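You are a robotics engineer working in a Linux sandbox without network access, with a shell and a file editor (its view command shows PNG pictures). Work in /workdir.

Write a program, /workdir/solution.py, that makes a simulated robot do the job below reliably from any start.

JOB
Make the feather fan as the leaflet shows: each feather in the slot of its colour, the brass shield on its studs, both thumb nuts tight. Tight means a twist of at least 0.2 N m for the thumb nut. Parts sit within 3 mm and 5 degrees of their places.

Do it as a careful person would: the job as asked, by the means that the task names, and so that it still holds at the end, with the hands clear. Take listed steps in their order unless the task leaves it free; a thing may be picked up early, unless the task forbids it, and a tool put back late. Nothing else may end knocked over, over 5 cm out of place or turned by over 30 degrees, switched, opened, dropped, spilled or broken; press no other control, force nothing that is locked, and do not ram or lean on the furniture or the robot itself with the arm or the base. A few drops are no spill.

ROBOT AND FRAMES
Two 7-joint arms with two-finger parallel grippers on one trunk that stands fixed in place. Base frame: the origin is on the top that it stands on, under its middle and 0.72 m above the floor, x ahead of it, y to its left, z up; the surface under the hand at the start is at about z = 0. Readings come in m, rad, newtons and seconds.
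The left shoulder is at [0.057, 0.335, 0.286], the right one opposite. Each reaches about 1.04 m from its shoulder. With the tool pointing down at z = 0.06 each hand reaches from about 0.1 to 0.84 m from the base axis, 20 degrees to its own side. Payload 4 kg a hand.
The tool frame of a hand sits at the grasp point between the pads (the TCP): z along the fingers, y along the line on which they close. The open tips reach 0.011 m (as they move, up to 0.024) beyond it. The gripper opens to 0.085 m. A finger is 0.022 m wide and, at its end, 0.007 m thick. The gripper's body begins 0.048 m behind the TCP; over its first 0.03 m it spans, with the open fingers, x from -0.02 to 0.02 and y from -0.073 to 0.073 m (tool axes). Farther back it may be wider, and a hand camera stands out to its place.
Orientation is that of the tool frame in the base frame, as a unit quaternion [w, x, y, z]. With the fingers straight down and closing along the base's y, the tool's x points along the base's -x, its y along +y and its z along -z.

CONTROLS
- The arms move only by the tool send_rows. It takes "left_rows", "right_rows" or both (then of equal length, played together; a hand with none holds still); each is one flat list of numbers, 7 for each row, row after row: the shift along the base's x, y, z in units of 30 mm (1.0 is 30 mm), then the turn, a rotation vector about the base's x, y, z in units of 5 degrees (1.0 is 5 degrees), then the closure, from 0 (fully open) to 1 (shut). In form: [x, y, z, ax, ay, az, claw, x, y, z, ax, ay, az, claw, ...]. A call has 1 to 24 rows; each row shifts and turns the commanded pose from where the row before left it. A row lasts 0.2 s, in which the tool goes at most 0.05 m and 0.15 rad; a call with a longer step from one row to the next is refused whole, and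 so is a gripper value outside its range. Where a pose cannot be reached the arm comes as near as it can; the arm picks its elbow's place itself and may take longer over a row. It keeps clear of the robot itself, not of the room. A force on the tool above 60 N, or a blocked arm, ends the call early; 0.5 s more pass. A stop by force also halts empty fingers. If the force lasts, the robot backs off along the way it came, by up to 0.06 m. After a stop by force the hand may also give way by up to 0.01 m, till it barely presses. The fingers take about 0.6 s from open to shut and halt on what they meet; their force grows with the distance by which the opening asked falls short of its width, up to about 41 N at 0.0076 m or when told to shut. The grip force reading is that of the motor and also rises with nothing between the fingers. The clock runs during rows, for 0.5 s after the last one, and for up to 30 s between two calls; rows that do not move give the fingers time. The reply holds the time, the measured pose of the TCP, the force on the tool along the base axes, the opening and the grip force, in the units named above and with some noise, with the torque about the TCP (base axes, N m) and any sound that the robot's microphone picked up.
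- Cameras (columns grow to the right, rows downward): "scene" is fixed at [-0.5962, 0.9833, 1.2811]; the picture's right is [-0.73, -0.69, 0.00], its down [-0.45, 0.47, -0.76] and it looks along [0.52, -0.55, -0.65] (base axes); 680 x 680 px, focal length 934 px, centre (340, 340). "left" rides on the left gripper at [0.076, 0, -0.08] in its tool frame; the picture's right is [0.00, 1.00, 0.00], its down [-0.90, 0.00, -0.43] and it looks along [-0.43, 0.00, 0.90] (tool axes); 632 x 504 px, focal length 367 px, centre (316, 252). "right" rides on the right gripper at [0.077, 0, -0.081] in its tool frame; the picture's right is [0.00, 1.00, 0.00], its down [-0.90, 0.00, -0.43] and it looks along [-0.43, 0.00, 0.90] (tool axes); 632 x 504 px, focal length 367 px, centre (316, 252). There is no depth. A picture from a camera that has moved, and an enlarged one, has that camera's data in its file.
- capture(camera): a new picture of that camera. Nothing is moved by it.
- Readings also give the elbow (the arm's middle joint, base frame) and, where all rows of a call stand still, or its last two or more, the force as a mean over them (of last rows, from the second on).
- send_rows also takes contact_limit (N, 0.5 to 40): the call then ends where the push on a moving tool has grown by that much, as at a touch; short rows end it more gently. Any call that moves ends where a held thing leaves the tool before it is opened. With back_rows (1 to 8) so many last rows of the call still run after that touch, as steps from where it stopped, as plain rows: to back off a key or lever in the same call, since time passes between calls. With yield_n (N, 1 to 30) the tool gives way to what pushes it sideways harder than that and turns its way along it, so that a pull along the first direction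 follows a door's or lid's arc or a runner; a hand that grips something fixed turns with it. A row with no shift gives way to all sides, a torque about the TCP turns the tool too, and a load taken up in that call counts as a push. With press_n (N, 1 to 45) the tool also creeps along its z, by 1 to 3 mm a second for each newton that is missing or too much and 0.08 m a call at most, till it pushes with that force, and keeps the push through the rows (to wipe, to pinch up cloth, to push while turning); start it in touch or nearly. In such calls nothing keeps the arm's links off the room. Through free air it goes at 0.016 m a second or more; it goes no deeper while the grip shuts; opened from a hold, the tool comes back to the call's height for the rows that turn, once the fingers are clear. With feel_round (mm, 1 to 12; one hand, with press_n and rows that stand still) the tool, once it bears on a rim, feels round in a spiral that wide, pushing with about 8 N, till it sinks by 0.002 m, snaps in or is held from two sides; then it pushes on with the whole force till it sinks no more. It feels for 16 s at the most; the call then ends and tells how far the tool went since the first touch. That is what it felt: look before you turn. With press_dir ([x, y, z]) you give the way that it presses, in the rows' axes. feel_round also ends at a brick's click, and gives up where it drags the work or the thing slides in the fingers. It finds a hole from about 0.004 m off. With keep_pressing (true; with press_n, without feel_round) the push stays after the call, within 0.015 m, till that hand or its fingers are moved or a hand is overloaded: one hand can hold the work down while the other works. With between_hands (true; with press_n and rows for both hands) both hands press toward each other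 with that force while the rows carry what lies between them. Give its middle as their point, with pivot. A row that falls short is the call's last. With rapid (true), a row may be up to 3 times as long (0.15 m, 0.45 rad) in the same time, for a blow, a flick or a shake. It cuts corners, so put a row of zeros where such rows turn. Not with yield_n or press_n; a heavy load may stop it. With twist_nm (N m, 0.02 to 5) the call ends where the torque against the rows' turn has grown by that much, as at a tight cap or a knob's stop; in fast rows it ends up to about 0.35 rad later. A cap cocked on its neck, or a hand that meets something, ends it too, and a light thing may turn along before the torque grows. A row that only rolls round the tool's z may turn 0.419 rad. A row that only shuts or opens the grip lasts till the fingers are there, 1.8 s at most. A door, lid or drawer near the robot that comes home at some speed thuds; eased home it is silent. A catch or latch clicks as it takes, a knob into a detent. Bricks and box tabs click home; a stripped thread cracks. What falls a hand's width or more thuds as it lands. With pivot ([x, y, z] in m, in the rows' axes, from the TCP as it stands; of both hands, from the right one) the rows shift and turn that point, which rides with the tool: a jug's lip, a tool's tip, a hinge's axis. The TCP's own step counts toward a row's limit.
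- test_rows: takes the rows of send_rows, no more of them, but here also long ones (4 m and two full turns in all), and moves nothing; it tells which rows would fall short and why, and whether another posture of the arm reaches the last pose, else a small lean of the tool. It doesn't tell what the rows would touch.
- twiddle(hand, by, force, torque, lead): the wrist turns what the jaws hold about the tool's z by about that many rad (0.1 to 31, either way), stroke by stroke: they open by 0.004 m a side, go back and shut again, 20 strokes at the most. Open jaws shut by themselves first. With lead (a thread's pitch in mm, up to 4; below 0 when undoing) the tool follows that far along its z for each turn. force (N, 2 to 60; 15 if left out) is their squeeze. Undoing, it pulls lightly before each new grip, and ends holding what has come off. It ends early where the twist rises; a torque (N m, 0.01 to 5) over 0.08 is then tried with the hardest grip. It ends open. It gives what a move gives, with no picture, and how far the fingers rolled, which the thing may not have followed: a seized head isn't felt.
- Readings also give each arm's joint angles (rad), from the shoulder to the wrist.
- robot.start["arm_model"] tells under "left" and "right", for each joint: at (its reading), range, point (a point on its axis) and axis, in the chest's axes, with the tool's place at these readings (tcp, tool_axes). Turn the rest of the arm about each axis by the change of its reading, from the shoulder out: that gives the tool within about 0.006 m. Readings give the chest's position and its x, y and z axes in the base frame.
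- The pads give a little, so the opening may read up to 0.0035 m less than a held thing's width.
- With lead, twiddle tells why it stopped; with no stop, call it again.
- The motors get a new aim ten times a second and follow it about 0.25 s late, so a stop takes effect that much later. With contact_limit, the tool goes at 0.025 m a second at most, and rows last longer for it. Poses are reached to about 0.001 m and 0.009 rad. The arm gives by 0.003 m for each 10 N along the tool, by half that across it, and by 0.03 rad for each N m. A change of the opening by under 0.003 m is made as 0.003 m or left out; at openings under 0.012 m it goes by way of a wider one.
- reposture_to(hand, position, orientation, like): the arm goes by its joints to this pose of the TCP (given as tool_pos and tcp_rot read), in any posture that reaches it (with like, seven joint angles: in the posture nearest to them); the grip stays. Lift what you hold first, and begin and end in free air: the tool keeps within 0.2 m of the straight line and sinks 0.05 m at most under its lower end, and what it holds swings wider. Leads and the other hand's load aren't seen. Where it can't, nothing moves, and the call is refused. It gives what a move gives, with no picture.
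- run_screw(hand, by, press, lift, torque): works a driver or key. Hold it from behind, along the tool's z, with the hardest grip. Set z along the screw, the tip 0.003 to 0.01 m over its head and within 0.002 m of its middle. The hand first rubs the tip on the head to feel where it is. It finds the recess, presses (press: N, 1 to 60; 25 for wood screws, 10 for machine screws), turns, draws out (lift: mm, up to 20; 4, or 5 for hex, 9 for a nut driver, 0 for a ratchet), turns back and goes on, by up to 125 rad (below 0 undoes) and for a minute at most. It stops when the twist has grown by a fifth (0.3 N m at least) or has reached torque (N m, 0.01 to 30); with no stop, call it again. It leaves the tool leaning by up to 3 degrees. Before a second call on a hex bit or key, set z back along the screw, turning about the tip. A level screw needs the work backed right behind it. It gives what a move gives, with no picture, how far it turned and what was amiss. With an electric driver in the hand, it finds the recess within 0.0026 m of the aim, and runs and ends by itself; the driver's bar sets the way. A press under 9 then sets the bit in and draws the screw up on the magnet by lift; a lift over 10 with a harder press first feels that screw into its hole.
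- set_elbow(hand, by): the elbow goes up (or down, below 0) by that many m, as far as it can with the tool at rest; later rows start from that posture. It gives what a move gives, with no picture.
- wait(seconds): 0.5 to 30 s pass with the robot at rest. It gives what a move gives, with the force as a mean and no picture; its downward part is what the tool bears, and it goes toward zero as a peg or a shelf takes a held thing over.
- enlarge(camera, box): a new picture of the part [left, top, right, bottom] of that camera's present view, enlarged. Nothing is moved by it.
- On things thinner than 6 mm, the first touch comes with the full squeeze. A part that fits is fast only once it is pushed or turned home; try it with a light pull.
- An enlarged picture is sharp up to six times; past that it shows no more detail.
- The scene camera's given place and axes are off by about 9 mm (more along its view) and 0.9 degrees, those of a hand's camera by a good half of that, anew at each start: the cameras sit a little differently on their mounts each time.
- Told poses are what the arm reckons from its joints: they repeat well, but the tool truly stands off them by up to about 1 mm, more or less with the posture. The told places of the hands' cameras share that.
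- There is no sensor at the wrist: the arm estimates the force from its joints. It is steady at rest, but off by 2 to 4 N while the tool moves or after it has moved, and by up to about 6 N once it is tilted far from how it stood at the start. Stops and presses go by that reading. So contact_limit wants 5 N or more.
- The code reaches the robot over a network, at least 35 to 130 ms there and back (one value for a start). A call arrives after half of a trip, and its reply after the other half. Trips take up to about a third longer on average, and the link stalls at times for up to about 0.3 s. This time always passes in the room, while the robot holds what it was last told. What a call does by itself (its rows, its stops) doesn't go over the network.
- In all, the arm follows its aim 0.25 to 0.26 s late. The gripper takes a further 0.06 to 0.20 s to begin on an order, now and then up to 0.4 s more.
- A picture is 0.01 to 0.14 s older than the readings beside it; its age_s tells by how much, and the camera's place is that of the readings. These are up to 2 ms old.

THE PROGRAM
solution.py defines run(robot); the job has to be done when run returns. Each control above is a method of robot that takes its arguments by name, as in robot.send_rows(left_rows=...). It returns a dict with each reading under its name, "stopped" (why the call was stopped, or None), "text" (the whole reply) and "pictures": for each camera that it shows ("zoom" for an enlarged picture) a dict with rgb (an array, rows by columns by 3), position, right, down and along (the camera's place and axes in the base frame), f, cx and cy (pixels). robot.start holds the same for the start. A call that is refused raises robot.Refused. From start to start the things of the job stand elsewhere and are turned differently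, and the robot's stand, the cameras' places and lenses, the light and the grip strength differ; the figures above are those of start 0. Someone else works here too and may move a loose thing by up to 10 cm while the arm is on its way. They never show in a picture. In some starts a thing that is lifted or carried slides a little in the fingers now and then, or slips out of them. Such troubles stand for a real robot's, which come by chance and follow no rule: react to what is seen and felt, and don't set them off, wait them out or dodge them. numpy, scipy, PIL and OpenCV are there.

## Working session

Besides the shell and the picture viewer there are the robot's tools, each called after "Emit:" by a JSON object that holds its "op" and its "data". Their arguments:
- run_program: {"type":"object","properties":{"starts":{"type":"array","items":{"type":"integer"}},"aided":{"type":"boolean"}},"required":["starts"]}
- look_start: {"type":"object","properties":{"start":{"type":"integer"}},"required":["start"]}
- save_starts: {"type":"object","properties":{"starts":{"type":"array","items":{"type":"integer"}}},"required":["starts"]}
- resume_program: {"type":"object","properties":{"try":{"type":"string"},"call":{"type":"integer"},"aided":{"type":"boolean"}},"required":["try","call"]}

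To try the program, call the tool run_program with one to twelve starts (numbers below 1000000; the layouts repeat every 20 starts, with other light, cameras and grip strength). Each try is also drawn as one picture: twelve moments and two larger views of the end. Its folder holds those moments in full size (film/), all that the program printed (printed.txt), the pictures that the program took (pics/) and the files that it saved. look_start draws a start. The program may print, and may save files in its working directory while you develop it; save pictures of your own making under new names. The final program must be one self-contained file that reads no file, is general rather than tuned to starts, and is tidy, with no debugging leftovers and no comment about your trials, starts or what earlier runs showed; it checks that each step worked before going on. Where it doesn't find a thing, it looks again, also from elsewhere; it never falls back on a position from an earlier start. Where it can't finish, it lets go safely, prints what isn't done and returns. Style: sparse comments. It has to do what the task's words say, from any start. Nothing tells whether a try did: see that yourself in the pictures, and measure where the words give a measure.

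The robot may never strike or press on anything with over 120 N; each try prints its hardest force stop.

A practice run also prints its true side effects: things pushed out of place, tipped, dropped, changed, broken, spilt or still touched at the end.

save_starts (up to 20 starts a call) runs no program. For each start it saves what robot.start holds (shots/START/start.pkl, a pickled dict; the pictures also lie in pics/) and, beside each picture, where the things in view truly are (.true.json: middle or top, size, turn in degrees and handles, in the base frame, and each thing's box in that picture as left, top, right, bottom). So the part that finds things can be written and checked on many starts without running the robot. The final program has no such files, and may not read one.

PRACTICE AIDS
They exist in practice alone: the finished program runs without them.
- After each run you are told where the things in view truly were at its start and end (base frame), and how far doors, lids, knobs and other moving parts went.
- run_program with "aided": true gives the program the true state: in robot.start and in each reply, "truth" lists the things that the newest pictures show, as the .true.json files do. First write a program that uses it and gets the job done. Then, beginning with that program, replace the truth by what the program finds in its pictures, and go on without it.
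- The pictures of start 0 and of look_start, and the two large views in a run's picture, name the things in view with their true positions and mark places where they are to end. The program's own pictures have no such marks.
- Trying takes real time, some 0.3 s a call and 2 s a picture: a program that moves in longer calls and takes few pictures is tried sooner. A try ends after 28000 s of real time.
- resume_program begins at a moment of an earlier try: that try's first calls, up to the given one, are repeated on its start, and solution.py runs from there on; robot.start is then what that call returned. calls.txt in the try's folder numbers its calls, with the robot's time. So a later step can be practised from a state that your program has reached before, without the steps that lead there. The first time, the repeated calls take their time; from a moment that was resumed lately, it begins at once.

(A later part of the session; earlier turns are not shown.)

```bash
cd /workdir/dev; sed -n 1,380p j1.py
```

```text
# ---- the job

WORKPLACE = np.array([[.1, -.55], [.55, .55]])
OVERVIEWS = [(np.array([.33, y, 0]), .15) for y in (-.27, .27)]
PARKING = {hand: shift(.34, .52 * SIDE[hand], .34) @ pointing(-90 * SIDE[hand], 25) for hand in HANDS}
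TRIAL_OFFSETS = .001 * np.array([(0, 0), (1.8, 0), (-1.8, 0), (3.6, 0), (-3.6, 0), (0, 2), (0, -2)])


class Job:
    def __init__(self, robot):
        self.rig = Rig(robot)
        self.cameras = Cameras(self.rig)
        self.rows = [[Socket(on_arch(x, angle), colour, angle) for angle, colour in row.items()] for x, row in ROWS]
        self.slots, self.holes = sum(self.rows, []), []
        self.foot, self.surveyed = np.eye(4), False
        self.loose, self.fitted = {SHIELD.name: [], NUT.name: []}, []
        self.hand = self.bound_for = self.started = self.last_place = None
        self.lanes, self.pushes, self.parked = np.linspace(-.6, .6, 36), [], {}
        for hand in HANDS:
            q, grade, _ = self.rig.postures(hand, [PARKING[hand]], self.fixed())
            elbow = self.rig.arms[hand].forward(q)[1][:, 3, 2]
            self.parked[hand] = q[np.argmax(3 * grade + 2 * elbow - .1 * np.abs(q[:, [0, 2]]).sum(1))]

    # -- room to move

    def far(self):
        return max(s.pose[0, 3] for s in self.holes + self.slots) + .15 if self.surveyed else WORKPLACE[1, 0]

    def fixed(self):
        """All but the feathers. A ramp stands for whatever lies beyond the parts, a slab for what is not yet seen."""
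        far = self.far()
        ramp = [rod((far, y, 0), (far + .17, y, .265), .025, 10) for y in self.lanes]
        if not self.surveyed:
            return np.vstack([MAST, slab((.2, far), WORKPLACE[:, 1], .19, .04)] + ramp)
        pairs = combinations_with_replacement([hole.pose for hole in self.holes], 2)
        parts = [(self.foot, FOOT_SHAPE)] + [((a + b) / 2, RACK_SHAPE) for a, b in pairs if norm(a - b) < .073]
        parts += [(T, part.shape) for part in (SHIELD, NUT) for T in self.loose[part.name]]
        parts += [(self.foot @ T, part.shape) for part, T in self.fitted]
        return np.vstack([MAST] + ramp + [placed(T, shape) for T, shape in parts])

    def standing(self):
        return [s for s in self.holes + self.slots if s.holds]

    def world(self):
        return np.vstack([self.fixed()] + [placed(s.feather_pose(), FEATHERS[s.holds].shape) for s in self.standing()])

    def grade(self, hand, path, opening, world, floor=BOARD):
        """1 if the hand can follow the path with room to spare, 0 if not at all."""
        bodies = {h: self.rig.body(h, self.parked[h]) for h in HANDS}
        near = np.vstack([world] + [body[:6] for body in bodies.values()])
        room = (hand_gap(path, opening, near, floor).min() + .002) / .004
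        if room <= 0:
            return 0
        return min(room, self.rig.postures(hand, path, np.vstack([world, bodies[OTHER[hand]]]))[1].max(initial=0))

    def park(self, hand):
        rig = self.rig
        if norm(rig.pose(hand) - PARKING[hand]) > .05 and not rig.take_up(hand, [self.parked[hand]], self.world()):
            rig.travel(hand, [PARKING[hand]], self.world())

    def go(self, hand, path, opening=None, then=None):
        self.park(OTHER[hand])
        self.hand = hand
        if opening is not None:
            self.rig.open(hand, opening)
        self.rig.travel(hand, path, self.world(), then)

    # -- looking

    def look(self, hand, at, size):
        picture = self.cameras.take(hand, at, size)
        for socket in self.standing():
            picture.hide([COLLAR[socket.holds], VANE[socket.holds]], socket.feather_pose())
        return picture

    def views(self, hand, places, size, look=None):
        """Pictures from those of the places that can be reached, from farther off where feathers are in the way."""
        for target, heading, tilt, distance in places:
            poses = np.array([viewpoint(target, heading, tilt, distance + more) for more in np.arange(0, .15, .015)])
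            clear = np.min([hand_gap(poses, opening, self.world(), BOARD) for opening in (0, .085)], 0) > .02
            try:
                self.go(hand, [poses[np.argmax(clear) if clear.any() else -1]])
            except NoWay:
                continue
            self.rig.open(hand, .085)
            yield (look or self.look)(hand, target, size)

    def look_over(self, centre, reach):
        """Pictures of the table round a point, from above and aslant."""
        places = [(centre + side * reach * Y, 0, -22, .36) for side in (-1, 1)]
        places += [(centre, heading, 0, .38) for heading in (0, -60, 60, -120, 120)]
        return list(islice(self.views(HANDS[int(centre[1] < 0)], places, 1), 3))

    def searches(self):
        """Pictures from ever other places, beginning where the last part was handled."""
        first = [] if self.last_place is None else [(np.r_[np.clip(self.last_place[:2], *WORKPLACE), 0], .08)]
        for centre, reach in first + OVERVIEWS + [((self.far() - .04) * X, .1)]:
            pictures = self.look_over(centre, reach)
            if pictures:
                yield pictures, np.minimum(around(centre, .2 + reach), (self.far(), np.inf))

    def sight_foot(self, picture, area):
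        """Where the foot stands, going by its dots and by the feathers in it."""
        seated = [(inv(self.foot) @ slot.feather_pose(), slot.holds) for slot in self.slots if slot.holds]
        probes = FOOT_PROBES + [(apply(T, COLLAR_AXIS), colour, .05) for T, colour in seated]
        pose, score = best_of(fit[::-1] for fit in find_foot([picture], probes, area))
        if score < .4:
            return None, 0
        for T, colour in seated:
            picture.hide([COLLAR[colour], VANE[colour]], pose @ T)
        return align([picture], DOTS, pose, (1.5, 1.5, 4, 1, 1, 1), pose @ shift(*DOT_CENTRES.mean(0)))

    def move_foot(self, pose):
        for slot in self.slots:
            slot.pose = pose @ inv(self.foot) @ slot.pose
        self.foot = pose

    def follow_foot(self):
        centre = self.foot[:3, 3]
        places = [(centre, *view, .36) for view in ((0, -22), (0, 0), (-45, 0), (45, 0))]
        for picture in self.views(HANDS[int(centre[1] > 0)], places, .45, self.cameras.take):
            pose, seen = self.sight_foot(picture, around(centre, .2))
            if seen > .35:
                if norm(apply(pose, DOT_CENTRES) - apply(self.foot, DOT_CENTRES), axis=1).max() > .004:
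                    change = level(pose, 0) @ inv(self.foot)
                    self.move_foot(level(pose, 0))
                    self.follow_board(change)
                return

    def follow_board(self, change):
        """Sees whether the board, with its racks and loose parts, has moved along with the foot."""
        pictures = [picture for overview in OVERVIEWS for picture in self.look_over(*overview)]
        probes = [(np.vstack([apply(hole.pose, points) for hole in self.holes]), *rest) for points, *rest in RACK_PROBES]
        change = search(pictures, probes, np.array([np.eye(4), change]), (1, 1, 0, 0, 0, .2), 1)[0][1]
        for hole in self.holes:
            hole.pose = change @ hole.pose
        self.loose = {name: [change @ T for T in poses] for name, poses in self.loose.items()}

    def survey(self):
        self.holes, self.loose = [], {SHIELD.name: [], NUT.name: []}
        pictures = [picture for centre, reach in OVERVIEWS for picture in self.look_over(centre, reach)]
        foot, seen = best_of(self.sight_foot(picture, WORKPLACE) for picture in pictures)
        if seen < .3:
            raise Mishap('the foot is not in sight')
        self.move_foot(level(foot, 0))
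        for hand in HANDS:
            top, sightings = apply(self.foot, DOT_CENTRES.mean(0)), []
            places = [(top, *view, .27) for view in ((0, -22), (0, 12), (-50, 0), (50, 0), (-90, 0), (90, 0))]
            for picture in self.views(hand, places, .22):
                pose, seen = self.sight_foot(picture, around(top, .08))
                if seen > .3:
                    sightings.append((picture, picture.project(apply(pose, DOT_CENTRES))))
                if len(sightings) == 4:
                    break
            self.move_foot(self.cameras.calibrate(hand, sightings, self.foot))
        for picture in pictures:
            picture.pose = picture.told @ self.cameras.mount[picture.hand]
        for colour, n in Counter(slot.colour for slot in self.slots).items():
            found = [T for score, T in find_standing(pictures, WORKPLACE, colour)[:n] if score > .65]
            self.holes += [Socket(T, holds=colour) for T in found]
            for picture, T in product(pictures, found):
                picture.hide([VANE[colour]], T)
        if len(self.holes) < len(self.slots) / 2:
            raise Mishap('the racks are not in sight')
        places = np.array([hole.pose[:3, 3] for hole in self.holes])
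        steps = places[np.argsort(norm(places[:, None] - places, axis=2))[:, 1]] - places
        across = np.median(steps * np.sign(steps @ self.foot[:3, 1])[:, None], 0)
        for hole in self.holes:
            hole.pose = hole.pose @ turn(Z, np.degrees(np.arctan2(-across[0], across[1])))
        for part in (SHIELD, NUT):
            self.seek(part, pictures, WORKPLACE)
        self.surveyed = True

    def refit(self, picture, look, spread):
        """Corrects where the hand's load sits between the fingers."""
        load, tool = self.rig.load[picture.hand], self.rig.pose(picture.hand)
        load.pose = inv(tool) @ align([picture], look, tool @ load.pose, spread, tool @ PADS)[0]

    def held(self, hand):
        return self.rig.pose(hand) @ self.rig.load[hand].pose

    # -- feathers

    def missing(self):
        return list((Counter(s.colour for s in self.slots) - Counter(s.holds for s in self.standing())).elements())

    def fill(self, row):
        """A fallen feather that cannot be got at waits until the others have left the racks."""
        for _ in range(5):
            if not any(self.recover(colour) for colour in set(self.missing())):
                break
        planner, open_row = Planner(self.rig, self.fixed(), self.parked), list(row)
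        for colour in self.missing():
            spare = planner.spare(self.holes, open_row, colour)
            open_row = [slot for slot in open_row if slot is not spare]
        for source, target, hand, grasp in planner.plan(self.holes, open_row, self.slots):
            self.transfer(source, target, hand, feather_grasp(*grasp))
        if not all(slot.holds for slot in row):
            raise Mishap(f'a {self.missing()[0]} feather lies out of reach')

    def transfer(self, source, target, hand, grasp):
        colour, (off, over, home, back) = source.holds, feather_path(source.pose, grasp)
        self.go(hand, [off, back, home, over], GRASP_OPENING, feather_path(target.pose, grasp))
        source.holds, self.bound_for = None, target
        if source.colour:
            pose = self.sight_seated(hand, colour, source.feather_pose())
        else:
            pose = self.sight_racked(hand, colour, source.pose)
            source.pose = level(pose, RACK)
        self.draw(hand, colour, pose, grasp)
        self.deliver(hand, colour, target, grasp)

    def sight_racked(self, hand, colour, pose):
        picture = self.look(hand, apply(pose, .015 * Z), .09)
        pose, seen = align([picture], [COLLAR[colour]], pose, (3, 3, .5, 0, 0, 0))
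        if seen < .1 or seen + share([picture], apply(pose, COLLAR_AXIS), colour) / 2 < .3:
            raise Mishap(f'the {colour} feather is not in its rack')
        return pose

    def sight_seated(self, hand, colour, pose):
        picture, look = self.look(hand, apply(pose, .015 * Z), .09), 2 * [COLLAR[colour]] + [VANE[colour]]
        pose, seen = align([picture], look, pose, (.6, .6, 4, 3, 1.5, 0), pose @ shift(z=-.005))
        if seen < .17:
            raise Mishap(f'the {colour} feather does not stand where it was put')
        return pose

    def draw(self, hand, colour, pose, grasp):
        rig, (off, _, home, back) = self.rig, feather_path(pose, grasp)
        rig.open(hand, GRASP_OPENING)
        rig.glide(hand, back, home, step=.01)
        rig.seize(hand, FEATHERS[colour], pose, grasp)
        try:
            rig.glide(hand, pose @ shift(z=.035) @ grasp, step=.008)
        except Mishap:
            rig.load[hand] = None
            rig.glide(hand, home, step=.003, contact_limit=6)
            raise
        rig.glide(hand, off, step=.012)

    def deliver(self, hand, colour, socket, grasp):
        rig = self.rig
        self.go(hand, feather_path(socket.pose, grasp))
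        for _ in range(3):
            try:
                seat = self.insert(hand, colour, socket)
            except Mishap:
                # A feather that has slid down into the socket, or sticks in it, is left there.
                sunk = rig.opening(hand) < .009 and (inv(socket.pose) @ self.held(hand))[2, 3] < TANG + .008
                if sunk or not rig.move(hand, .05 * socket.pose[:3, 2], contact_limit=10):
                    rig.load[hand] = None
                raise
            rest = Socket(seat, angle=socket.angle).feather_pose()
            self.release(hand, rest, feather_path(seat, grasp)[0])
            pose = self.sight_seated(hand, colour, rest)
            if (inv(seat) @ pose)[2, 3] < (.001 if socket.colour else .002):
                socket.holds = colour
                return
            self.draw(hand, colour, pose, grasp)
        raise Mishap(f'the {colour} feather does not stay down')

    def release(self, hand, rest, off):
        """Opens as far as the neighbours allow. The feather sags to its rest; a pad that it leant on would drag it up."""
        tool, world = self.rig.pose(hand), self.world()
        sag = np.clip(apply(rest - self.held(hand), .019 * Z) @ tool[:3, 1], -.002, .002)
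        way_out = lambda aside: [tool @ shift(y=aside), tool @ shift(y=aside, z=-.028)]

        def room(opening, aside):
            own = opening / 2 - .006 - max(abs(aside - .4 * sag), abs(aside - 1.2 * sag))
            return min(own, hand_gap(way_out(aside), opening, world, BOARD).min() + .002)

        opening, aside = max(product(np.linspace(RELEASE_OPENING, GRASP_OPENING, 4), np.linspace(-.002, .002, 9)),
                             key=lambda way: room(*way))
        self.rig.open(hand, opening)
        self.rig.glide(hand, *way_out(aside), off, step=.008)

    def insert(self, hand, colour, socket):
        rig, load, seat = self.rig, self.rig.load[hand], socket.pose
        height = lambda: (inv(seat) @ self.held(hand))[2, 3]
        gripped, first_miss = self.sight_tang(hand, colour, load.pose), 0
        x, y, _ = seat[:3, :3].T @ rig.pose(hand)[:3, 2]
        ahead = unit(np.array([x, y, 0]))
        for far, aside in TRIAL_OFFSETS:
            offset = far * np.sign(first_miss) * ahead + aside * np.cross(Z, ahead)
            tool = lambda u: seat @ shift(*offset + u * Z) @ inv(load.pose)
            rig.glide(hand, tool(TANG + .006), step=.012)
            self.sight_tang(hand, colour, gripped)
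            if socket.colour and hand_gap(feather_path(seat, inv(load.pose))[1:], .012, self.world(), BOARD).min() < -.0035:
                raise Mishap(f'the {colour} feather has turned too far in the fingers')
            seat = self.sight_socket(hand, colour, socket)
            rig.glide(hand, tool(TANG + .003))
            entered = rig.glide(hand, tool(TANG - .007), step=.0012, contact_limit=10)
            if entered:
                rig.glide(hand, tool(-.003), step=.003, contact_limit=9)
                if height() > .002:
                    self.rock(hand, seat)
                    rig.move(hand, -(height() + .003) * seat[:3, 2], step=.003, contact_limit=15)
                if height() < .003:
                    return seat
            # A tip that touches early lies farther along the camera's line of sight than it seemed.
            first_miss = first_miss or TANG - .001 - height()
            rig.move(hand, (TANG + .005 - height()) * seat[:3, 2])
            if entered:
                gripped = self.sight_tang(hand, colour, gripped, (-.001, -.006))
        raise Mishap(f'the {colour} feather does not go in')

    def rock(self, hand, seat):
        """Frees a jammed tang by leaning to and fro about the slot's mouth under a light push."""
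        tool, mouth = self.rig.pose(hand), shift(*seat[:3, 3])
        leans = [mouth @ turn(tool[:3, 1], angle) @ inv(mouth) @ tool for angle in (3.5, -3.5, 2, 0)]
        self.rig.glide(hand, *leans, step=.0007, press_n=9, press_dir=(-seat[:3, 2]).tolist())

    def sight_tang(self, hand, colour, gripped, slides=(.002, .007)):
        """Finds how the feather sits between the fingers; it may have slid and turned since it sat as gripped."""
        tool, look = self.rig.pose(hand), TANG_FACES + 2 * [COLLAR[colour]]
        picture = self.cameras.take(hand, apply(self.held(hand), -.003 * Z), .075, masks=2)
        fit = lambda pose, spread=(1.2, 1, 1.2, 1.5, 2.5, 1.5): align([picture], look, pose, spread, tool @ PADS)
        slips = [fit(tool @ PADS @ turn(Y, lean) @ inv(PADS) @ gripped @ shift(z=-slide), (2, 1, 2, 2, 4, 2))
                 for lean, slide in product((-7, 0, 7, 14), slides)]
        (steady, seen), (slipped, better) = fit(tool @ gripped), fit(best_of(slips)[0])
        self.rig.load[hand].pose = inv(tool) @ (slipped if better > seen + .13 else steady)
        return self.rig.load[hand].pose

    def sight_socket(self, hand, colour, socket):
        picture = self.look(hand, socket.pose[:3, 3], .11)
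        picture.hide(FEATHERS[colour].look, self.held(hand))
        if socket.colour:
            starts = self.foot, align([picture], DOTS, self.foot, (3, 3, 1, 0, 0, 0))[0]
            foot, seen = best_of(align([picture], ARCH_MARKS, T, (1, 1, .6, 0, 0, 0)) for T in starts)
            seat = foot @ inv(self.foot) @ socket.pose
        else:
            seat, seen = align([picture], HOLE_MARKS, find_hole([picture], socket.pose), (.6, .6, .5, 0, 0, 0))
        if seen < .15:
            raise Mishap('the slot is not where it was')
        return seat

    def recover(self, colour):
        """Finds a feather that is in none of the known places and brings it nearer to its slot, if it can."""
        tried, far = [], self.far()
        for pictures, area in self.searches():
            fit = lambda T: align(pictures, FEATHERS[colour].look, T, (3, 3, 3, 3, 3, 12), T @ shift(z=.03))
            empty = [s for s in self.holes + self.slots if not s.holds]
            for score, T in find_standing(pictures, area, colour) if len(self.holes) < len(self.slots) else ():
                if score > .6 and all(norm(T[:3, 3] - hole.pose[:3, 3]) > .03 for hole in self.holes):
                    empty.append(Socket(frame(self.holes[0].pose[:3, :3], T[:3, 3])))
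            leads = [fit(T) for score, T in find_in_sockets(pictures, empty, colour) if score > .4]
            near = lambda T: T[0, 3] < far - .02
            on_table = lambda T: share(pictures, apply(T, vane_edge(colour, .008)), 'table') > .25
            for hidden, within, likely in (([], area, near), ([], np.c_[(far - .03, far + .15), area[:, 1]], on_table),
                                           (FOOT_BULK, np.minimum(area, (far - .1, np.inf)), near)):
                found = find_feather([picture.hide(hidden, self.foot) for picture in pictures], within, colour)
                fits = [fit(T) for score, T in found if score > .5 and likely(T)]
                leads += sorted(fits, key=lambda fit: -fit[1])[:2]
            for pose, seen in sorted(leads, key=lambda fit: -fit[1]):
                middle = apply(pose, .05 * Z)
                if seen > .15 and all(norm(middle - other) > .03 for other in tried):
                    tried.append(middle)
                    if (pose := self.examine(colour, pose, empty)) is not None:
                        self.open_lanes(apply(pose, .015 * Z))
                        return self.adopt(colour, pose, empty) or self.redraw(colour, pose) or self.pick_up(colour, pose)
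        raise Mishap(f'a {colour} feather is not to be found')

    def open_lanes(self, collar):
        """For a feather that lies beyond the parts: takes the ramp away where the bare table is seen."""
        if collar[0] > self.far() - .05 and (pictures := self.look_over(collar, .08)):
            ground = np.array([np.linspace((self.far(), y, 0), (self.far() + .13, y, 0), 10) for y in self.lanes])
            self.lanes = self.lanes[(share(pictures, ground, 'table') < .45) & (np.abs(self.lanes - collar[1]) > .025)]

    def close_views(self, point, size):
        places = [(point, *view, .32) for view in ((0, -22), (-60, 5), (60, 5), (0, 10), (-120, 0), (120, 0))]
        return list(islice(self.views(HANDS[int(point[1] < 0)], places, size), 3))

    def examine(self, colour, pose, sockets):
        """The feather's pose from close by, or None if what was seen is no such feather."""
        middle = apply(pose, .05 * Z)
        pictures = self.close_views(middle, .3)
        if len(pictures) < 2:
            return None
        found = find_feather(pictures, around(middle, .1), colour)[:4] + find_in_sockets(pictures, sockets, colour)
```

```bash
cd /workdir/dev; sed -n 380,750p j1.py
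```

```text
        found = find_feather(pictures, around(middle, .1), colour)[:4] + find_in_sockets(pictures, sockets, colour)
        starts = [T @ turn(Z, roll) for T in [pose] + [T for _, T in found] for roll in range(0, 180, 30)]
        pose, seen = pin_down(pictures, feather_probes(colour), FEATHERS[colour].look, starts, (3, 3, 3, 3, 3, 6))
        # Marble and paper can pass for a white feather.
        sure = seen + rate(pictures, feather_probes(colour), [pose])[0] / 4 > (.6 if colour == 'white' else .43)
        return pose @ turn(Z, 180 * (pose[0, 0] < 0)) if sure else None

    def adopt(self, colour, pose, sockets):
        """Takes note of a feather that stands well in a socket where it may be."""
        for socket in sockets:
            off = inv(socket.feather_pose()) @ pose
            if socket.colour in (None, colour) and off.diagonal().min() > .97 and norm(off[:3, 3]) < .006:
                if off[2, 3] < (.0007 if socket.colour else .003):
                    socket.holds = colour
                    self.holes += [socket] * (socket not in self.holes + self.slots)
                    return True
        return False

    def open_sockets(self, colour):
        sockets = self.holes + [s for s in [self.bound_for] if s and s.colour == colour]
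        return [socket for socket in sockets if not socket.holds]

    def redraw(self, colour, pose):
        """Takes a feather that stands askew like one that stands in a socket."""
        if pose[2, 2] < .5:
            return False
        stray = Socket(pose, colour, holds=colour)
        planner, filled = Planner(self.rig, self.fixed(), self.parked), {s: s.holds for s in self.standing() + [stray]}
        ways = [(*planner.best_grasp(stray, target, filled), target) for target in self.open_sockets(colour)]
        _, way, target = min(ways, key=lambda way: way[0] - bool(way[2].colour), default=(0, None, None))
        if way:
            self.slots.append(stray)
            try:
                self.transfer(stray, target, way[0], feather_grasp(*way[1]))
            finally:
                self.slots.pop()
        return bool(way)

    def pinches(self, pose, sockets, world, floor):
        """Ways to take a lying feather, with their merits; only one held by the middle of its collar can go in a socket."""
        for along, width, tilts in PINCHES:
            ways = []
            for tilt, heading, hand in product(tilts, range(0, 360, 15), HANDS):
                grasp = shift(z=along) @ low_grasp(heading, tilt)
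                grade = (pose @ grasp)[2, 2] < -.3 and self.grade(hand, approach(pose @ grasp), width + .006, world, floor)
                if grade > .1:
                    ways.append((.3 * grade, hand, grasp, width, None, np.eye(4)))
                    for socket, flip in product(sockets if tilt <= 45 and not along else (), (np.eye(4), turn(Z, 180))):
                        both = min(grade, self.grade(hand, feather_path(socket.pose, flip @ grasp), RELEASE_OPENING, world))
                        if both > .1:
                            ways.append((both + .3 * grade - .2 * bool(socket.colour), hand, grasp, width, socket, flip))
                        if both == grade:
                            break
            yield from ways
            if any(way[0] > .18 for way in ways):
                return

    def pick_up(self, colour, pose):
        """Takes a lying feather to an empty socket or, if no grasp serves for both, to a better place to lie."""
        rig, world = self.rig, self.world()
        floor = BOARD if apply(pose, .015 * Z)[2] > BOARD + .002 else 0
        ways = list(self.pinches(pose, self.open_sockets(colour) if abs(pose[2, 1]) < .4 else [], world, floor))
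        if not ways:
            return self.push(pose, world, floor)
        _, hand, grasp, width, socket, flip = max(ways, key=lambda way: way[0] + .05 * rig.random.random())
        self.go(hand, approach(pose @ grasp), GRASP_OPENING)
        picture = self.look(hand, apply(pose, .02 * Z), .12)
        pose, _ = align([picture], FEATHERS[colour].look, pose, (1.5, 1.5, 1.5, 1, 1, 2), pose @ shift(z=.03))
        off, near, home = approach(pose @ grasp)
        rig.glide(hand, near, step=.01, opening=width + .0075)
        if not rig.reach_for(hand, home):
            rig.move(hand, .001 * Z)
        rig.seize(hand, FEATHERS[colour]._replace(width=width), pose @ inv(flip), flip @ grasp)
        rig.move(hand, .07 * Z)
        if socket:
            self.deliver(hand, colour, socket, flip @ grasp)
        else:
            rig.load[hand].shelved = True
            self.let_go()
        return True

    def push(self, pose, world, floor):
        """Slides a feather's collar into the open with the shut fingertips, if they can come down behind it."""
        rig, stem, ways = self.rig, placed(pose, STEM), []
        room = lambda part, move: ball_gap([part[:, :3] + move + .01 * Z], part[:, 3], world)[0]
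        futile = [way for place, way in self.pushes if norm(place - pose[:3, 3]) < .006]
        for heading, length, aside in product(range(0, 360, 15), (.02, .035, .05, .07), (-.007, 0, .007)):
            plough = shift(*apply(pose, .015 * Z)) @ turn(Z, heading) @ shift(y=aside)
            move = length * plough[:3, 0]
            gain = min(.022, room(stem[:4], move)) - room(stem[:4], 0)
            if gain > .003 and min(room(stem, t * move) for t in (.25, .5, .75, 1)) > min(0, room(stem, 0)) - .002:
                x, y, _, radius = placed(inv(plough), stem).T
                start = plough @ shift((x - radius)[np.abs(y) < .011 + radius].min() - .009, 0, -.001)
                # A push toward the tang is the steadier one: the vane trails behind.
                merit = gain - .1 * length - .3 * abs(aside) - .004 * pose[:3, 2] @ unit(move) + .004 * rig.random.random()
                merit -= .03 * sum(way @ unit(move) > .7 for way in futile)
                ways.append((merit, start, move + .003 * unit(move)))
        leans = [np.eye(4)] + [turn(axis, angle) for axis in (X, Y) for angle in (-22, 22)]
        for (_, start, move), lean, side, hand in product(sorted(ways, key=lambda way: -way[0]), leans, (-90, 90), HANDS):
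            low = start @ lean @ pointing(side, 0) @ shift(z=-fingertip(0))
            path = [shift(z=.07) @ low, low, shift(*move / 2) @ low, shift(*move) @ low]
            if self.grade(hand, path, 0, world, floor) > .5:
                self.pushes.append((pose[:3, 3], unit(move)))
                self.go(hand, path, 0)
                rig.glide(hand, shift(z=.01) @ low, step=.008, contact_limit=8)
                rig.reach_for(hand, shift(z=-.008) @ low)
                rig.move(hand, .001 * Z)
                rig.move(hand, move, step=.004, contact_limit=9)
                rig.move(hand, .06 * Z)
                self.last_place = path[-1][:3, 3]
                return True
        return False

    # -- shield and nuts

    def seek(self, part, pictures, area):
        for pose in part.find(pictures, area):
            known = [(other, T) for other in (SHIELD, NUT) for T in self.loose[other.name]]
            known += [(other, self.foot @ T) for other, T in self.fitted if other is part]
            gaps = [ball_gap(pose[None, None, :3, 3], 0, placed(T, other.shape))[0] for other, T in known]
            if min(gaps, default=1) > .008 and sum(other is part for other, _ in known) < part.number:
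                self.loose[part.name].append(pose)

    def fetch(self, part, grasps, placing):
        """Picks up a loose part with the first hand and grasp that also suit the path placing(grasp)."""
        rig, known = self.rig, self.loose[part.name]
        for pictures, area in () if known else self.searches():
            self.seek(part, pictures, area)
            if known:
                break
        if not known:
            raise Mishap(f'a {part.name} is not to be found')
        pose, world = known[0], self.world()
        to_foot = (self.foot - pose)[:2, 3]
        inward = .06 * unit(to_foot) if norm(to_foot) > .17 else -.01 * self.foot[:2, 0]
        descent = lambda T: [shift(*inward * T[2, 2] ** 2, .09) @ T, shift(z=.03) @ T, T, shift(*inward, .045) @ T]
        floor = min(BOARD, *(apply(pose, solid.points)[:, 2].min() + .001 for solid in part.look))
        opening = part.width + .012
        best = 0, 0, None, None
        for grasp, hand in product(grasps, HANDS):
            if best[0] < 1 and (grade := self.grade(hand, descent(pose @ grasp), opening, world, floor)):
                both = min(grade, self.grade(hand, placing(grasp), opening, world)) if grasp[2, 2] < 0 else 0
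                best = max(best, (round(both, 1), min(grade, .5), hand, grasp), key=lambda way: way[:2])
        both, grade, hand, grasp = best
        if not grade:
            known.pop(0)
            raise Mishap(f'the {part.name} lies out of reach')
        self.go(hand, descent(pose @ grasp), .06, placing(grasp))
        known.pop(0)
        for leg, spread in ((1, (3, 3, 1, .5, .5, 2)), (2, (1.5, 1.5, .7, .5, .5, 1))):
            picture = self.look(hand, pose[:3, 3], .08 + 2 * np.abs(part.shape[:, 1]).max())
            pose, seen = best_of(align([picture], part.look, pose @ flip, spread, level(pose, pose[2, 3])) for flip in part.flips)
            if seen < .3:
                raise Mishap(f'the {part.name} is not where it was')
            if pose[2, 2] * grasp[2, 2] > 0:
                known.insert(0, pose)
                raise Mishap(f'the {part.name} lies the other way up')
            rig.open(hand, (.06, opening)[leg - 1])
            rig.glide(hand, descent(pose @ grasp)[leg], step=.005, contact_limit=10)
        rig.seize(hand, part, pose, grasp)
        rig.glide(hand, *descent(pose @ grasp)[1::2], step=.01)
        if not both:
            raise Mishap(f'the {part.name} has to be laid down and taken anew')
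        return hand, grasp

    def sight_seat(self, picture):
        picture.hide(SHIELD_LOOK, self.held(picture.hand))
        foot, seen = align([picture], STUD_LOOK, self.foot, (1.2, 1.2, .3, 0, 0, .3))
        return (foot if seen > .2 else self.foot) @ SHIELD_SEAT

    def sight_stud(self, picture, axis):
        """A stud is faint against the shield, so the marble's edge is fitted along with it."""
        picture.hide(NUT_LOOK, self.held(picture.hand))
        look = [Solid(apply(inv(axis) @ self.foot, MARBLE_LOOK.points), 'white')] + 3 * [STUD_IN_SHIELD]
        pose, seen = best_of(align([picture], look, axis @ shift(*start), (2, 2, .3, 0, 0, .3))
                             for start in (0 * Z, *ring(.003, n=4)))
        return pose if seen > .3 else axis

    def feel_round(self, hand):
        self.rig.send(hand, [np.zeros(6)] * 2, press_n=8, feel_round=4, press_dir=[0, 0, -1])

    def fit_shield(self):
        rig, seat = self.rig, self.foot @ SHIELD_SEAT
        placing = lambda grasp: [shift(z=z) @ seat @ grasp for z in (.06, .02, 0)]
        hand, grasp = self.fetch(SHIELD, [shield_grasp(*way) for way in BRASS_GRASPS], placing)
        aside = (inv(seat) @ self.held(hand))[1, 3]
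        for y in (.2, .1):
            via = seat @ shift(-.006, y * np.sign(aside), .027) @ grasp
            if abs(aside) > y + .03 and self.grade(hand, [via], SHIELD.width, self.world()) > .5:
                self.go(hand, [via], then=placing(grasp))
        self.go(hand, placing(grasp))
        load = rig.load[hand]
        for x, y in TRIAL_OFFSETS[[0, 0, 1, 2, 5, 6]] / 2:
            tool = lambda z: seat @ shift(x, y, z) @ inv(load.pose)
            picture = self.look(hand, self.held(hand)[:3, 3], 1)
            for spread in ((2, .7, 2, 2, 5, 5), (1, .5, 1, 1, 2, 1)):
                self.refit(picture, SHIELD_LOOK, spread)
            seat = self.sight_seat(picture)
            rig.glide(hand, tool(.022), step=.01)
            self.refit(self.look(hand, self.held(hand)[:3, 3], 1), SHIELD_LOOK, (1, .5, 1, 1, 2, 1))
            rig.glide(hand, tool(.02))
            if not rig.glide(hand, tool(.011), step=.001, contact_limit=6):
                self.feel_round(hand)
            if self.held(hand)[2, 3] < STUD_TOP - .003:
                rig.move(hand, (MARBLE - .002 - self.held(hand)[2, 3]) * Z, step=.002, contact_limit=7)
            if self.held(hand)[2, 3] < MARBLE + .004:
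                break
            rig.move(hand, (MARBLE + .06 - self.held(hand)[2, 3]) * Z)
        else:
            raise Mishap('the shield does not go onto its studs')
        rig.open(hand, .034)
        rig.move(hand, .05 * Z)
        pose, seen = align([self.look(hand, seat[:3, 3], 1)], SHIELD_LOOK, seat, (1, 1, 2.5, 1.5, 1.5, .7))
        if seen < .25 or np.abs(apply(pose, SHIELD_SHAPE[:, :3]) - apply(seat, SHIELD_SHAPE[:, :3])).mean(0).max() > .0045:
            raise Mishap('the shield does not lie flat on the foot')
        self.fitted.append((SHIELD, inv(self.foot) @ seat))

    def stroke(self, axis):
        """Tool poses: standing off a stud, then the start, the middle and the end of one turning stroke."""
        poses = [level(axis, NUT_SEAT + .001) @ nut_grasp(heading, 8, .0075) for heading in (40, 0, -40)]
        return [shift(-.01, 0, .045) @ poses[0]] + poses

    def sight_nut(self, hand, axis):
        """How far the nut on this stud still stands above the shield."""
        picture = self.look(hand, level(axis, NUT_SEAT)[:3, 3], .07)
        fits = [align([picture], NUT_LOOK, level(axis, NUT_SEAT + gap), (.5, .5, 2, 0, 0, 0)) for gap in (0, .003, .006)]
        pose, seen = best_of(fits)
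        if seen < .2:
            raise Mishap('the thumb nut is not on its stud')
        return pose[2, 3] - NUT_SEAT

    def start_nut(self, n):
        rig, axis = self.rig, self.foot @ shift(*STUDS[n])
        hand, _ = self.fetch(NUT, NUT_GRASPS, lambda grasp: self.stroke(axis))
        load = rig.load[hand]
        self.go(hand, self.stroke(axis))
        for x, y in TRIAL_OFFSETS[[0, 0, 1, 2, 5, 6]]:
            picture = self.look(hand, self.held(hand)[:3, 3] - .015 * Z, .1)
            self.refit(picture, NUT_LOOK, (2, .5, 2, .5, 4, 0))
            axis = self.sight_stud(picture, self.foot @ shift(*STUDS[n]))
            above = frame(self.held(hand)[:3, :3], axis[:3, 3] + (x, y, 0))
            rig.glide(hand, level(above, STUD_TOP + NUT_HEIGHT + .003) @ inv(load.pose), step=.01)
            if not rig.glide(hand, level(above, STUD_TOP + NUT_HEIGHT - .006) @ inv(load.pose), step=.001, contact_limit=6):
                self.feel_round(hand)
            *aside, height = (self.held(hand) - axis)[:3, 3]
            if norm(aside) < .005 and MARBLE + height < STUD_TOP + NUT_HEIGHT - .004:
                break
            rig.glide(hand, self.stroke(axis)[0], step=.008)
        else:
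            raise Mishap('the thumb nut does not go onto its stud')
        axis = frame(self.foot[:3, :3], self.held(hand)[:3, 3])
        rig.open(hand, .034)
        rig.glide(hand, shift(z=.015) @ rig.pose(hand), self.stroke(axis)[0], step=.01)
        gap = self.sight_nut(hand, axis)
        if not .0025 < gap < .0105:
            self.loose[NUT.name].insert(0, level(axis, NUT_SEAT + gap))
            raise Mishap('the thumb nut does not sit on the thread')
        self.fitted.append((NUT, inv(self.foot) @ level(axis, NUT_SEAT + .006)))
        self.started = hand, gap

    def tighten(self):
        """Turns the nut that was put on last until it has come down and stops the twist, stroke after stroke."""
        rig, (hand, first), axis = self.rig, self.started, self.foot @ self.fitted[-1][1]
        off, *stroke = path = self.stroke(axis)
        strokes = stops = 0
        for _ in range(8):
            self.go(hand, path, .034)
            down = self.sight_nut(hand, axis) < max(.003, first - .003)
            if stops > 2 and (down or strokes > 22) or down and strokes > 39:
                return
            rig.glide(hand, shift(z=.015) @ stroke[0], stroke[0], step=.01)
            for _ in range(8):
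                strokes += 1
                stopped = not rig.glide(hand, *stroke[1:], opening=0, twist_nm=.45)
                rig.glide(hand, stroke[0], opening=.034)
                stops += stopped
                if stopped and stops > 2:
                    break
            rig.glide(hand, shift(z=.015) @ stroke[0], off, step=.01)
        raise Mishap('the thumb nut does not come down tight')

    # -- when a step goes wrong

    def let_go(self):
        """Sets down what the working hand holds, and draws the hand back."""
        rig, hand = self.rig, self.hand
        if hand is None:
            return
        load = rig.load[hand]
        if load and load.part.colour and abs(load.width - load.part.width) < .0013 and not load.shelved:
            self.shelve(hand, load)
        if rig.load[hand] and load.width > .001:
            self.set_down(hand, load)
        self.last_place = rig.pose(hand)[:3, 3]
        if not rig.asked[hand]:
            rig.open(hand, max(rig.opening(hand) + .006, RELEASE_OPENING))
        if self.last_place[2] < .2:
            back = rig.pose(hand) @ shift(z=-.03)
            rig.glide(hand, back, shift(z=.03) @ back, step=.006, contact_limit=10)
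        self.hand = None

    def shelve(self, hand, load):
        load.shelved, grasp, world = True, inv(load.pose), self.world()
        for hole in sorted(self.holes, key=lambda hole: norm((hole.pose - self.held(hand))[:3, 3])):
            if not hole.holds and self.grade(hand, feather_path(hole.pose, grasp), RELEASE_OPENING, world) > .1:
                return self.deliver(hand, load.part.colour, hole, grasp)

    def set_down(self, hand, load):
        """Lays the load on a free spot of the board, where it can be taken up well."""
        rig, part, world = self.rig, load.part, self.world()
        if abs(load.width - part.width) > .002 and load.shape is part.shape:
            load.shape = part.shape + [0, 0, 0, .012]
            if part.colour:
                # A feather that slides off its collar is caught by the quill, its vane flat between the pads.
                load.pose = inv(shift(z=.025) @ feather_grasp(90, heading_and_tilt(load.pose)[1]))
            if not rig.move(hand, .06 * Z, contact_limit=10):
                return
        rest = part.laid(inv(load.pose))
        tool = rest @ inv(load.pose)
        tool[2, 3] += max(0, .002 - hand_gap(tool, load.width + .006, world[:0], 0)[0])
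        places = np.array([shift(*self.foot[:2, 3] + (x, y), BOARD) @ turn(Z, yaw) for x, y, yaw in
                           product(np.arange(-.06, .1, .02), np.arange(-.36, .37, .02), range(0, 360, 30))])
        lying = apply(rest, part.shape[::5, :3]) @ places[:, :3, :3].transpose(0, 2, 1) + places[:, None, :3, 3]
        room = ball_gap(lying * [1, 1, 0] + .02 * Z, 0, world) + .006 * rig.random.random(len(places))
        handy = lambda place: any(all(self.grade(h, approach(place @ T), part.width + .006, world) > .6
                                      for T in part.retakes) for h in HANDS)
        for choosy in (True, False):
            for place in places[np.argsort(-room)[:min(400, (room > .02).sum())]]:
                path = [shift(z=.08) @ place @ tool, place @ tool]
                if self.grade(hand, path, load.width + .006, world) > .6 and (not choosy or handy(place)):
                    self.go(hand, path)
                    rig.glide(hand, path[1], step=.004, contact_limit=6)
                    return
        raise Mishap(f'there is no room to set the {part.name} down')

    def persist(self, step, *arguments):
        for attempt in range(14):
            try:
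                if attempt:
                    self.let_go()
                    if self.surveyed:
                        self.follow_foot()
                step(*arguments)
                return True
            except (Mishap, self.rig.robot.Refused) as mishap:
                print(mishap)
                self.rig.setbacks += [self.rig.aim] * bool(self.rig.aim)
        return False

    def withdraw(self):
        self.let_go()
        for hand in HANDS:
            self.park(hand)


def run(robot):
    job = Job(robot)
    steps = [('finding the parts', job.survey),
             ('the long feathers', job.fill, job.rows[0]),
             ('the short feathers', job.fill, job.rows[1]),
             ('the shield', job.fit_shield),
             ('putting on the first thumb nut', job.start_nut, 0),
             ('tightening the first thumb nut', job.tighten),
             ('putting on the second thumb nut', job.start_nut, 1),
             ('tightening the second thumb nut', job.tighten)]
    while steps and job.persist(*steps[0][1:]):
        steps.pop(0)
    job.persist(job.withdraw)
    print('Not done: ' + ', '.join(step[0] for step in steps) if steps else 'The fan is finished.')
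```

```bash
cd /workdir/dev; cat v1.py; cat c79.py
```

```text
# ---- seeing

BINS = 121
# hue, its tolerance, and the least saturation
PAINTS = dict(red=(3, 11, .4), brown=(26, 6, .43), brass=(42, 8, .35), yellow=(51, 9, .35), green=(128, 22, .3),
              blue=(220, 20, .3), wood=(33, 8, .2), table=(148, 22, .12))


def likeness(rgb, paint):
    hsv = cv2.cvtColor(np.float32(rgb).reshape(1, -1, 3), cv2.COLOR_RGB2HSV).reshape(rgb.shape)
    hue, saturation, value = np.moveaxis(hsv, -1, 0)
    if paint in ('dark', 'bore'):
        return np.clip(1.6 - 7 * value, 0, 1)
    if paint == 'shade':
        return 1 - value
    if paint in ('white', 'grey'):
        return np.clip(1.8 - 6 * saturation, 0, 1) * np.clip(6 * value - .6, 0, 1)
    middle, tolerance, least = PAINTS[paint]
    off = ((hue - middle + 180) % 360 - 180) / tolerance
    like = np.exp(-off ** 4) * np.clip(.5 + 4 * (saturation - least), 0, 1)
    if paint == 'brass':
        glare = np.clip(6 * value - 3.4, 0, 1) * np.clip(3 * value - 2.3 + 8 * (rgb[..., 1] - rgb[..., 2]), 0, 1)
        return np.maximum(like, glare)
    return like


def colour_cast(rgb):
    pixels = rgb[::4, ::4].reshape(-1, 3).astype(float)
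    tint = np.log(pixels[(pixels.min(1) > 30) & (pixels.max(1) < 250)])
    tint -= tint.mean(1, keepdims=True)
    grey = np.zeros(3)
    for reach in (.3, .2, .12, .08, .06, .06):
        grey = np.median(tint[norm(tint - grey, axis=1) < reach], 0)
    return np.exp(grey)


class Solid:
    """A convex piece of a part, or a flat mark on it that is seen from the side it faces."""

    def __init__(self, points, paint=None, facing=None):
        self.points, self.paint, self.facing = np.reshape(points, (-1, 3)), paint, facing
        self.planes = None if facing is not None else np.unique(ConvexHull(self.points).equations.round(7), axis=0)

    def hides(self, eye, points):
        height = self.planes[:, :3] @ eye + self.planes[:, 3] + .0002
        slope = (points - eye) @ self.planes[:, :3].T
        cross = -height / np.where(np.abs(slope) < 1e-12, 1e-12, slope)
        return np.where(slope < 0, cross, 0).max(1) < np.where(slope >= 0, cross, 1).min(1)


def lathe(*profile):
    return np.array([[r * np.cos(a), r * np.sin(a), z] for r, z in profile for a in np.arange(24) * np.pi / 12])


def ring(radius, z=0., n=8):
    return lathe((radius, z))[::24 // n]


def box(xs, ys, zs):
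    return np.array(list(product(xs, ys, zs)))


def mark(T, points, paint):
    return Solid(apply(T, points), paint, T[:3, 2])


def facets(points, paint):
    """A convex solid as its flat faces, so that the creases between them count as edges."""
    return [Solid(points[np.abs(points @ plane[:3] + plane[3]) < 1e-6], paint, plane[:3]) for plane in Solid(points).planes]


class Picture:
    def __init__(self, data, hand, mount, cast):
        self.hand = hand
        rgb = data['rgb'] / cast / 255
        # A burnt-out channel is brighter than it reads.
        rgb = np.where(data['rgb'] > 245, np.maximum(rgb, rgb[..., 1:2] * [1.08, 1, 1]), rgb)
        self.rgb = cv2.GaussianBlur(np.float32(rgb), None, .7)
        self.told = frame(Rot.from_matrix(np.c_[data['right'], data['down'], data['along']]).as_matrix(), data['position'])
        self.pose, self.f, self.centre = self.told @ mount, data['f'], np.array([data['cx'], data['cy']]) - .5
        self.clear = np.pad(np.ones(np.array(self.rgb.shape[:2]) - 6, np.uint8), 3)
        self.maps = {}

    def hide(self, solids, pose):
        for solid in solids:
            points = apply(pose, solid.points)
            if apply(inv(self.pose), points)[:, 2].min() > .005:
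                cv2.fillConvexPoly(self.clear, cv2.convexHull(np.int32(self.project(points).round())), 0)
        self.maps = {}
        return self

    def map(self, paint):
        if paint not in self.maps:
            like, value = likeness(self.rgb, paint), self.rgb.mean(2)
            standing_out = lambda reach: value / (cv2.medianBlur(np.uint8(200 * value), 2 * int(reach) + 1) / 200 + .02)
            if paint == 'brass':
                # Where brass mirrors a lamp it has the lamp's colour.
                like = np.maximum(like, np.clip(4 * (value / np.percentile(value, 70) - 1.55), 0, 1))
            if paint == 'white':
                like = like * np.clip(4 * (standing_out(self.f / 9) - 1), 0, 1)
            if paint == 'bore':
                like = np.clip(3 * (.92 - standing_out(self.f / 40)), 0, 1)
            self.maps[paint] = cv2.GaussianBlur(np.float32(like), None, 1.2) * self.clear
        return self.maps[paint]

    def pixels(self, points):
        u, v = np.moveaxis(self.project(points) + .5, -1, 0)
        return np.clip(v, 0, self.clear.shape[0] - 1).astype(int), np.clip(u, 0, self.clear.shape[1] - 1).astype(int)

    def project(self, points):
        local = (points - self.pose[:3, 3]) @ self.pose[:3, :3]
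        return self.f * local[..., :2] / np.maximum(local[..., 2:], 1e-3) + self.centre

    def outline(self, solids, pose):
        """Points on the visible edges of the solids, their outward normals in the picture, and their solids."""
        eye, found = apply(inv(pose), self.pose[:3, 3]), []
        for index, solid in enumerate(solids):
            if solid.facing is None or unit(eye - solid.points.mean(0)) @ solid.facing > .15:
                pixels = self.project(apply(pose, solid.points))
                hull = cv2.convexHull(np.float32(pixels), returnPoints=False)[:, 0]
                hull = np.r_[hull, hull[0]]
                sides = np.diff(pixels[hull], axis=0)
                way = np.r_[0, np.cumsum(norm(sides, axis=1))]
                n = int(np.clip(way[-1] / 7, 10, 80))
                stops = (np.arange(n) + .5) / n * way[-1]
                points = np.stack([np.interp(stops, way, axis) for axis in solid.points[hull].T], 1)
                normals = unit(sides[np.searchsorted(way, stops) - 1]) @ [[0, -1], [1, 0]]
                found.append(np.c_[points, normals, np.full(n, index)])
        found = np.vstack(found + [np.zeros((0, 6))])
        points = apply(pose, found[:, :3])
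        seen = self.clear[self.pixels(points)] > 0
        for index, solid in enumerate(solids):
            if solid.facing is None:
                seen &= ~solid.hides(eye, found[:, :3]) | (found[:, 5] == index)
        return points[seen], found[seen, 3:5], found[seen, 5].astype(int)

    def edges(self, points, normals, reach, paints):
        """How much like the edge of a thing of that paint each place across the outline looks."""
        across = normals[:, None] * (reach[:, None] * np.linspace(-1, 1, BINS))[..., None]
        line = np.float32(self.project(points)[:, None] + across)
        along = np.float32(normals[:, None, ::-1] * [-1, 1])
        rgb = sum(cv2.remap(self.rgb, line + k * along, None, cv2.INTER_LINEAR, borderMode=cv2.BORDER_REPLICATE)
                  for k in (-3, -1.5, 0, 1.5, 3)) / 5
        smooth = gaussian_filter1d(rgb, 3, axis=1, mode='nearest')
        step = 8 * norm(gaussian_filter1d(rgb, 3, axis=1, order=1, mode='nearest'), axis=2) / (smooth.mean(2) + .15)
        step /= step.max(1, keepdims=True) + .06
        inside = smooth[:, np.maximum(np.arange(BINS) - 9, 0)]
        for paint in set(paints) - {None}:
            step[paints == paint] *= .3 + .7 * likeness(inside[paints == paint], paint)
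        return step


def align(pictures, solids, pose, spread, pivot=None, trust=.3):
    """Fits a part's outline to the pictures. spread tells how far it may be off, along and about the axes of
    the pivot, in mm and degrees. Gives its pose and how well its outline was seen, from 0 to 1."""
    pivot = pose if pivot is None else pivot
    spread = np.array(spread) * np.repeat([.001, np.pi / 180], 3)
    moved = lambda change: pivot @ nudge(change * spread) @ inv(pivot) @ pose
    paints, random = np.array([solid.paint for solid in solids]), np.random.default_rng(0)
    mean, scatter = np.zeros(6), np.eye(6)
    for _ in range(4):
        here, tables, slopes = moved(mean), [], []
        for picture in pictures:
            points, normals, owner = picture.outline(solids, here)
            if len(points):
                steps = [picture.project(apply(moved(mean + d) @ inv(here), points)) for d in .01 * np.eye(6)]
                slope = ((np.array(steps) - picture.project(points)) * normals).sum(2).T * 100
                reach = np.maximum(3 * np.sqrt(((slope @ scatter) * slope).sum(1)), 9)
                tables.append(picture.edges(points, normals, reach, paints[owner]))
                slopes.append(slope / reach[:, None] * (BINS // 2))
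        if not tables:
            return pose, 0.
        table, slope, origin = np.pad(np.vstack(tables), ((0, 0), (1, 1))), np.vstack(slopes), mean
        rows = np.arange(len(table))
        read = lambda change: table[rows, np.clip((change - origin) @ slope.T + BINS / 2 + 1, 0, BINS + 1).astype(int)]
        wide = scatter
        for n in (3000, 600, 400, 300, 300):
            trials = np.vstack([mean, random.multivariate_normal(mean, scatter, n)])
            score = trust * read(trials).sum(1) - (trials ** 2).sum(1) / 2
            best = trials[np.argsort(-score)[:30]]
            mean, scatter = best[:15].mean(0), 1.5 * np.cov(best.T) + .02 * scatter
        scatter = 2 * scatter + .06 * wide
    return moved(mean), read(mean).sum() / (len(rows) + 8)


def best_of(fits):
    return max(fits, key=lambda fit: fit[1], default=(None, 0))


def share(pictures, points, paint):
    """How much of the paint the pictures show at each set of points."""
    pixels = [picture.pixels(points) for picture in pictures]
    shown = sum(picture.map(paint)[at].mean(-1) for picture, at in zip(pictures, pixels))
    return shown / np.maximum(sum(picture.clear[at].mean(-1) for picture, at in zip(pictures, pixels)), min(len(pictures), 1.5))


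def rate(pictures, probes, poses):
    """probes: (points, paint, weight) with the paint that a part shows there, or for a weight below 0 does not."""
    scores = []
    for T in np.array_split(np.float32(poses), len(poses) // 20000 + 1):
        scores.append(sum(weight * share(pictures, points @ T[:, :3, :3].transpose(0, 2, 1) + T[:, None, :3, 3], paint)
                          for points, paint, weight in probes))
    return np.hstack(scores)


def spots(pictures, paint, size, area, heights, n, pitch):
    """The n points of a grid over the area (two corners) that show a patch of the paint, no larger than size."""
    grid = np.stack(np.meshgrid(*[np.arange(a, b, pitch) for a, b in zip(*area)], heights), -1).reshape(-1, 1, 3)
    score = share(pictures, np.float32(grid), paint)
    grid, score = grid[score > .2], score[score > .2]
    return grid[np.argsort(share(pictures, np.float32(grid + ring(size)), paint) - score)[:n], 0]


def spread_out(places, turns, anchor):
    """Poses that have each of the turns and bring the anchor to each of the places."""
    poses = np.tile(np.array(turns), (len(places), 1, 1, 1))
    poses[..., :3, 3] = places[:, None] - poses[..., :3, :3] @ anchor
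    return poses.reshape(-1, 4, 4)


def search(pictures, probes, poses, spread, n):
    """The n best places for a part, with their scores, starting from many poses."""
    random, found = np.random.default_rng(0), []
    spread, middle = np.array(spread) * np.repeat([.001, np.pi / 180], 3), probes[0][0].mean(0)
    ends = np.c_[probes[0][0][[0, -1]], np.ones(2)].T
    apart = lambda a, b: norm((a - b)[..., :3, :] @ ends, axis=-2).max(-1) > .015
    poses = poses[np.argsort(-rate(pictures, probes, poses))] if len(poses) else poses
    while len(poses) and len(found) < 2 * n + 4:
        best, poses = poses[0], poses[apart(poses, poses[0])]
        for scale in .8 ** np.arange(8):
            change = random.normal(0, scale * spread, (200, 6)) * (np.arange(200) > 0)[:, None]
            trials = np.tile(np.eye(4), (200, 1, 1))
            trials[:, :3, :3] = Rot.from_rotvec(change[:, 3:]).as_matrix()
            trials[:, :3, 3] = change[:, :3] + middle - trials[:, :3, :3] @ middle
            scores = rate(pictures, probes, best @ trials)
            best = best @ trials[scores.argmax()]
        found.append((scores.max(), best))
    found.sort(key=lambda entry: -entry[0])
    return [(score, T) for i, (score, T) in enumerate(found) if all(apart(T, better) for _, better in found[:i])][:n]


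def pin_down(pictures, probes, solids, starts, spread):
    """The best fit of a part's outline that is reached from any of several rough poses."""
    fits = []
    for start in starts:
        pose = search(pictures, probes, start[None], 1.5 * np.array(spread), 1)[0][1]
        for scale in (1, .5):
            pose, seen = align(pictures, solids, pose, scale * np.array(spread), pose @ shift(*probes[0][0].mean(0) / 2))
        fits.append((pose, seen))
    return best_of(fits)
exec(open('c78.py').read().split("if __name__=='__main__':\n  ims")[0])
BORE_PROBES = [(ring(.001, n=4), 'bore', .6), (ring(.0075), 'brass', .5), (ring(.0075), 'bore', -.6)]
def cands(pictures, area):
    places = spots(pictures, 'bore', .0075, area, np.arange(.012, .052, .004), 4000, .0015)
    found = search(pictures, BORE_PROBES, spread_out(places, [np.eye(4)], 0*Z), (1,1,2,0,0,0), 4)
    return found
LEANS=[np.eye(4)]+[turn(a,s) for a in (X,Y) for s in (-25,25)]
def fit(ps,T): return best_of(align(ps, NUT_BOTH_SIDES, T@lean@flip, (1,1,1.5,6,6,0),T) for lean in LEANS for flip in (np.eye(4), shift(z=-.004) @ NUT_OVER))
def report(name,ps,area,nuts):
    t=time.time(); found=cands(ps,area); t1=time.time()-t; o=[]
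    for s,T in found:
        if s<.4: continue
        m=[n for n in nuts if norm(np.array(n[1][:2])-T[:2,3])<.008]; P,seen=fit(ps,T)
        o.append('%s%.2f/%.2f %d:%s z%d'%('' if m else 'FALSE%s '%vec(T)[:2].round().astype(int),s,seen,np.degrees(np.arccos(P[2,2])),m[0][3] if m else '',P[2,3]*1000))
    miss=[n[1:] for n in nuts if all(norm(np.array(n[1][:2])-T[:2,3])>.008 or s<.4 for s,T in found) and any(p.clear[p.pixels(np.array(n[1]))] for p in ps)]
    print(name,'%.1f %.1f'%(t1,time.time()-t),' | '.join(o),'MISS %s'%miss if miss else '',flush=True)
if __name__=='__main__':
  if sys.argv[1]=='drop':
    done=set()
    for r in cases():
        key=(r['f'][14:26],str(r['nuts']))
        if key in done or len(r['ps'])>3: continue
        done.add(key); c=np.mean([p.pose[:3,3] for p in r['ps']],0); report(r['f'][19:-4],r['ps'],np.array(around(c,.28)),r['nuts'])
  else:
    for d in files('02[78]_*'):
        run=os.path.basename(d); report(run,survey_pics(run),np.array([[.1,-.55],[.55,.55]]),[('n',[.215,y,.016],0,0) for y in (.27,.34)])
```

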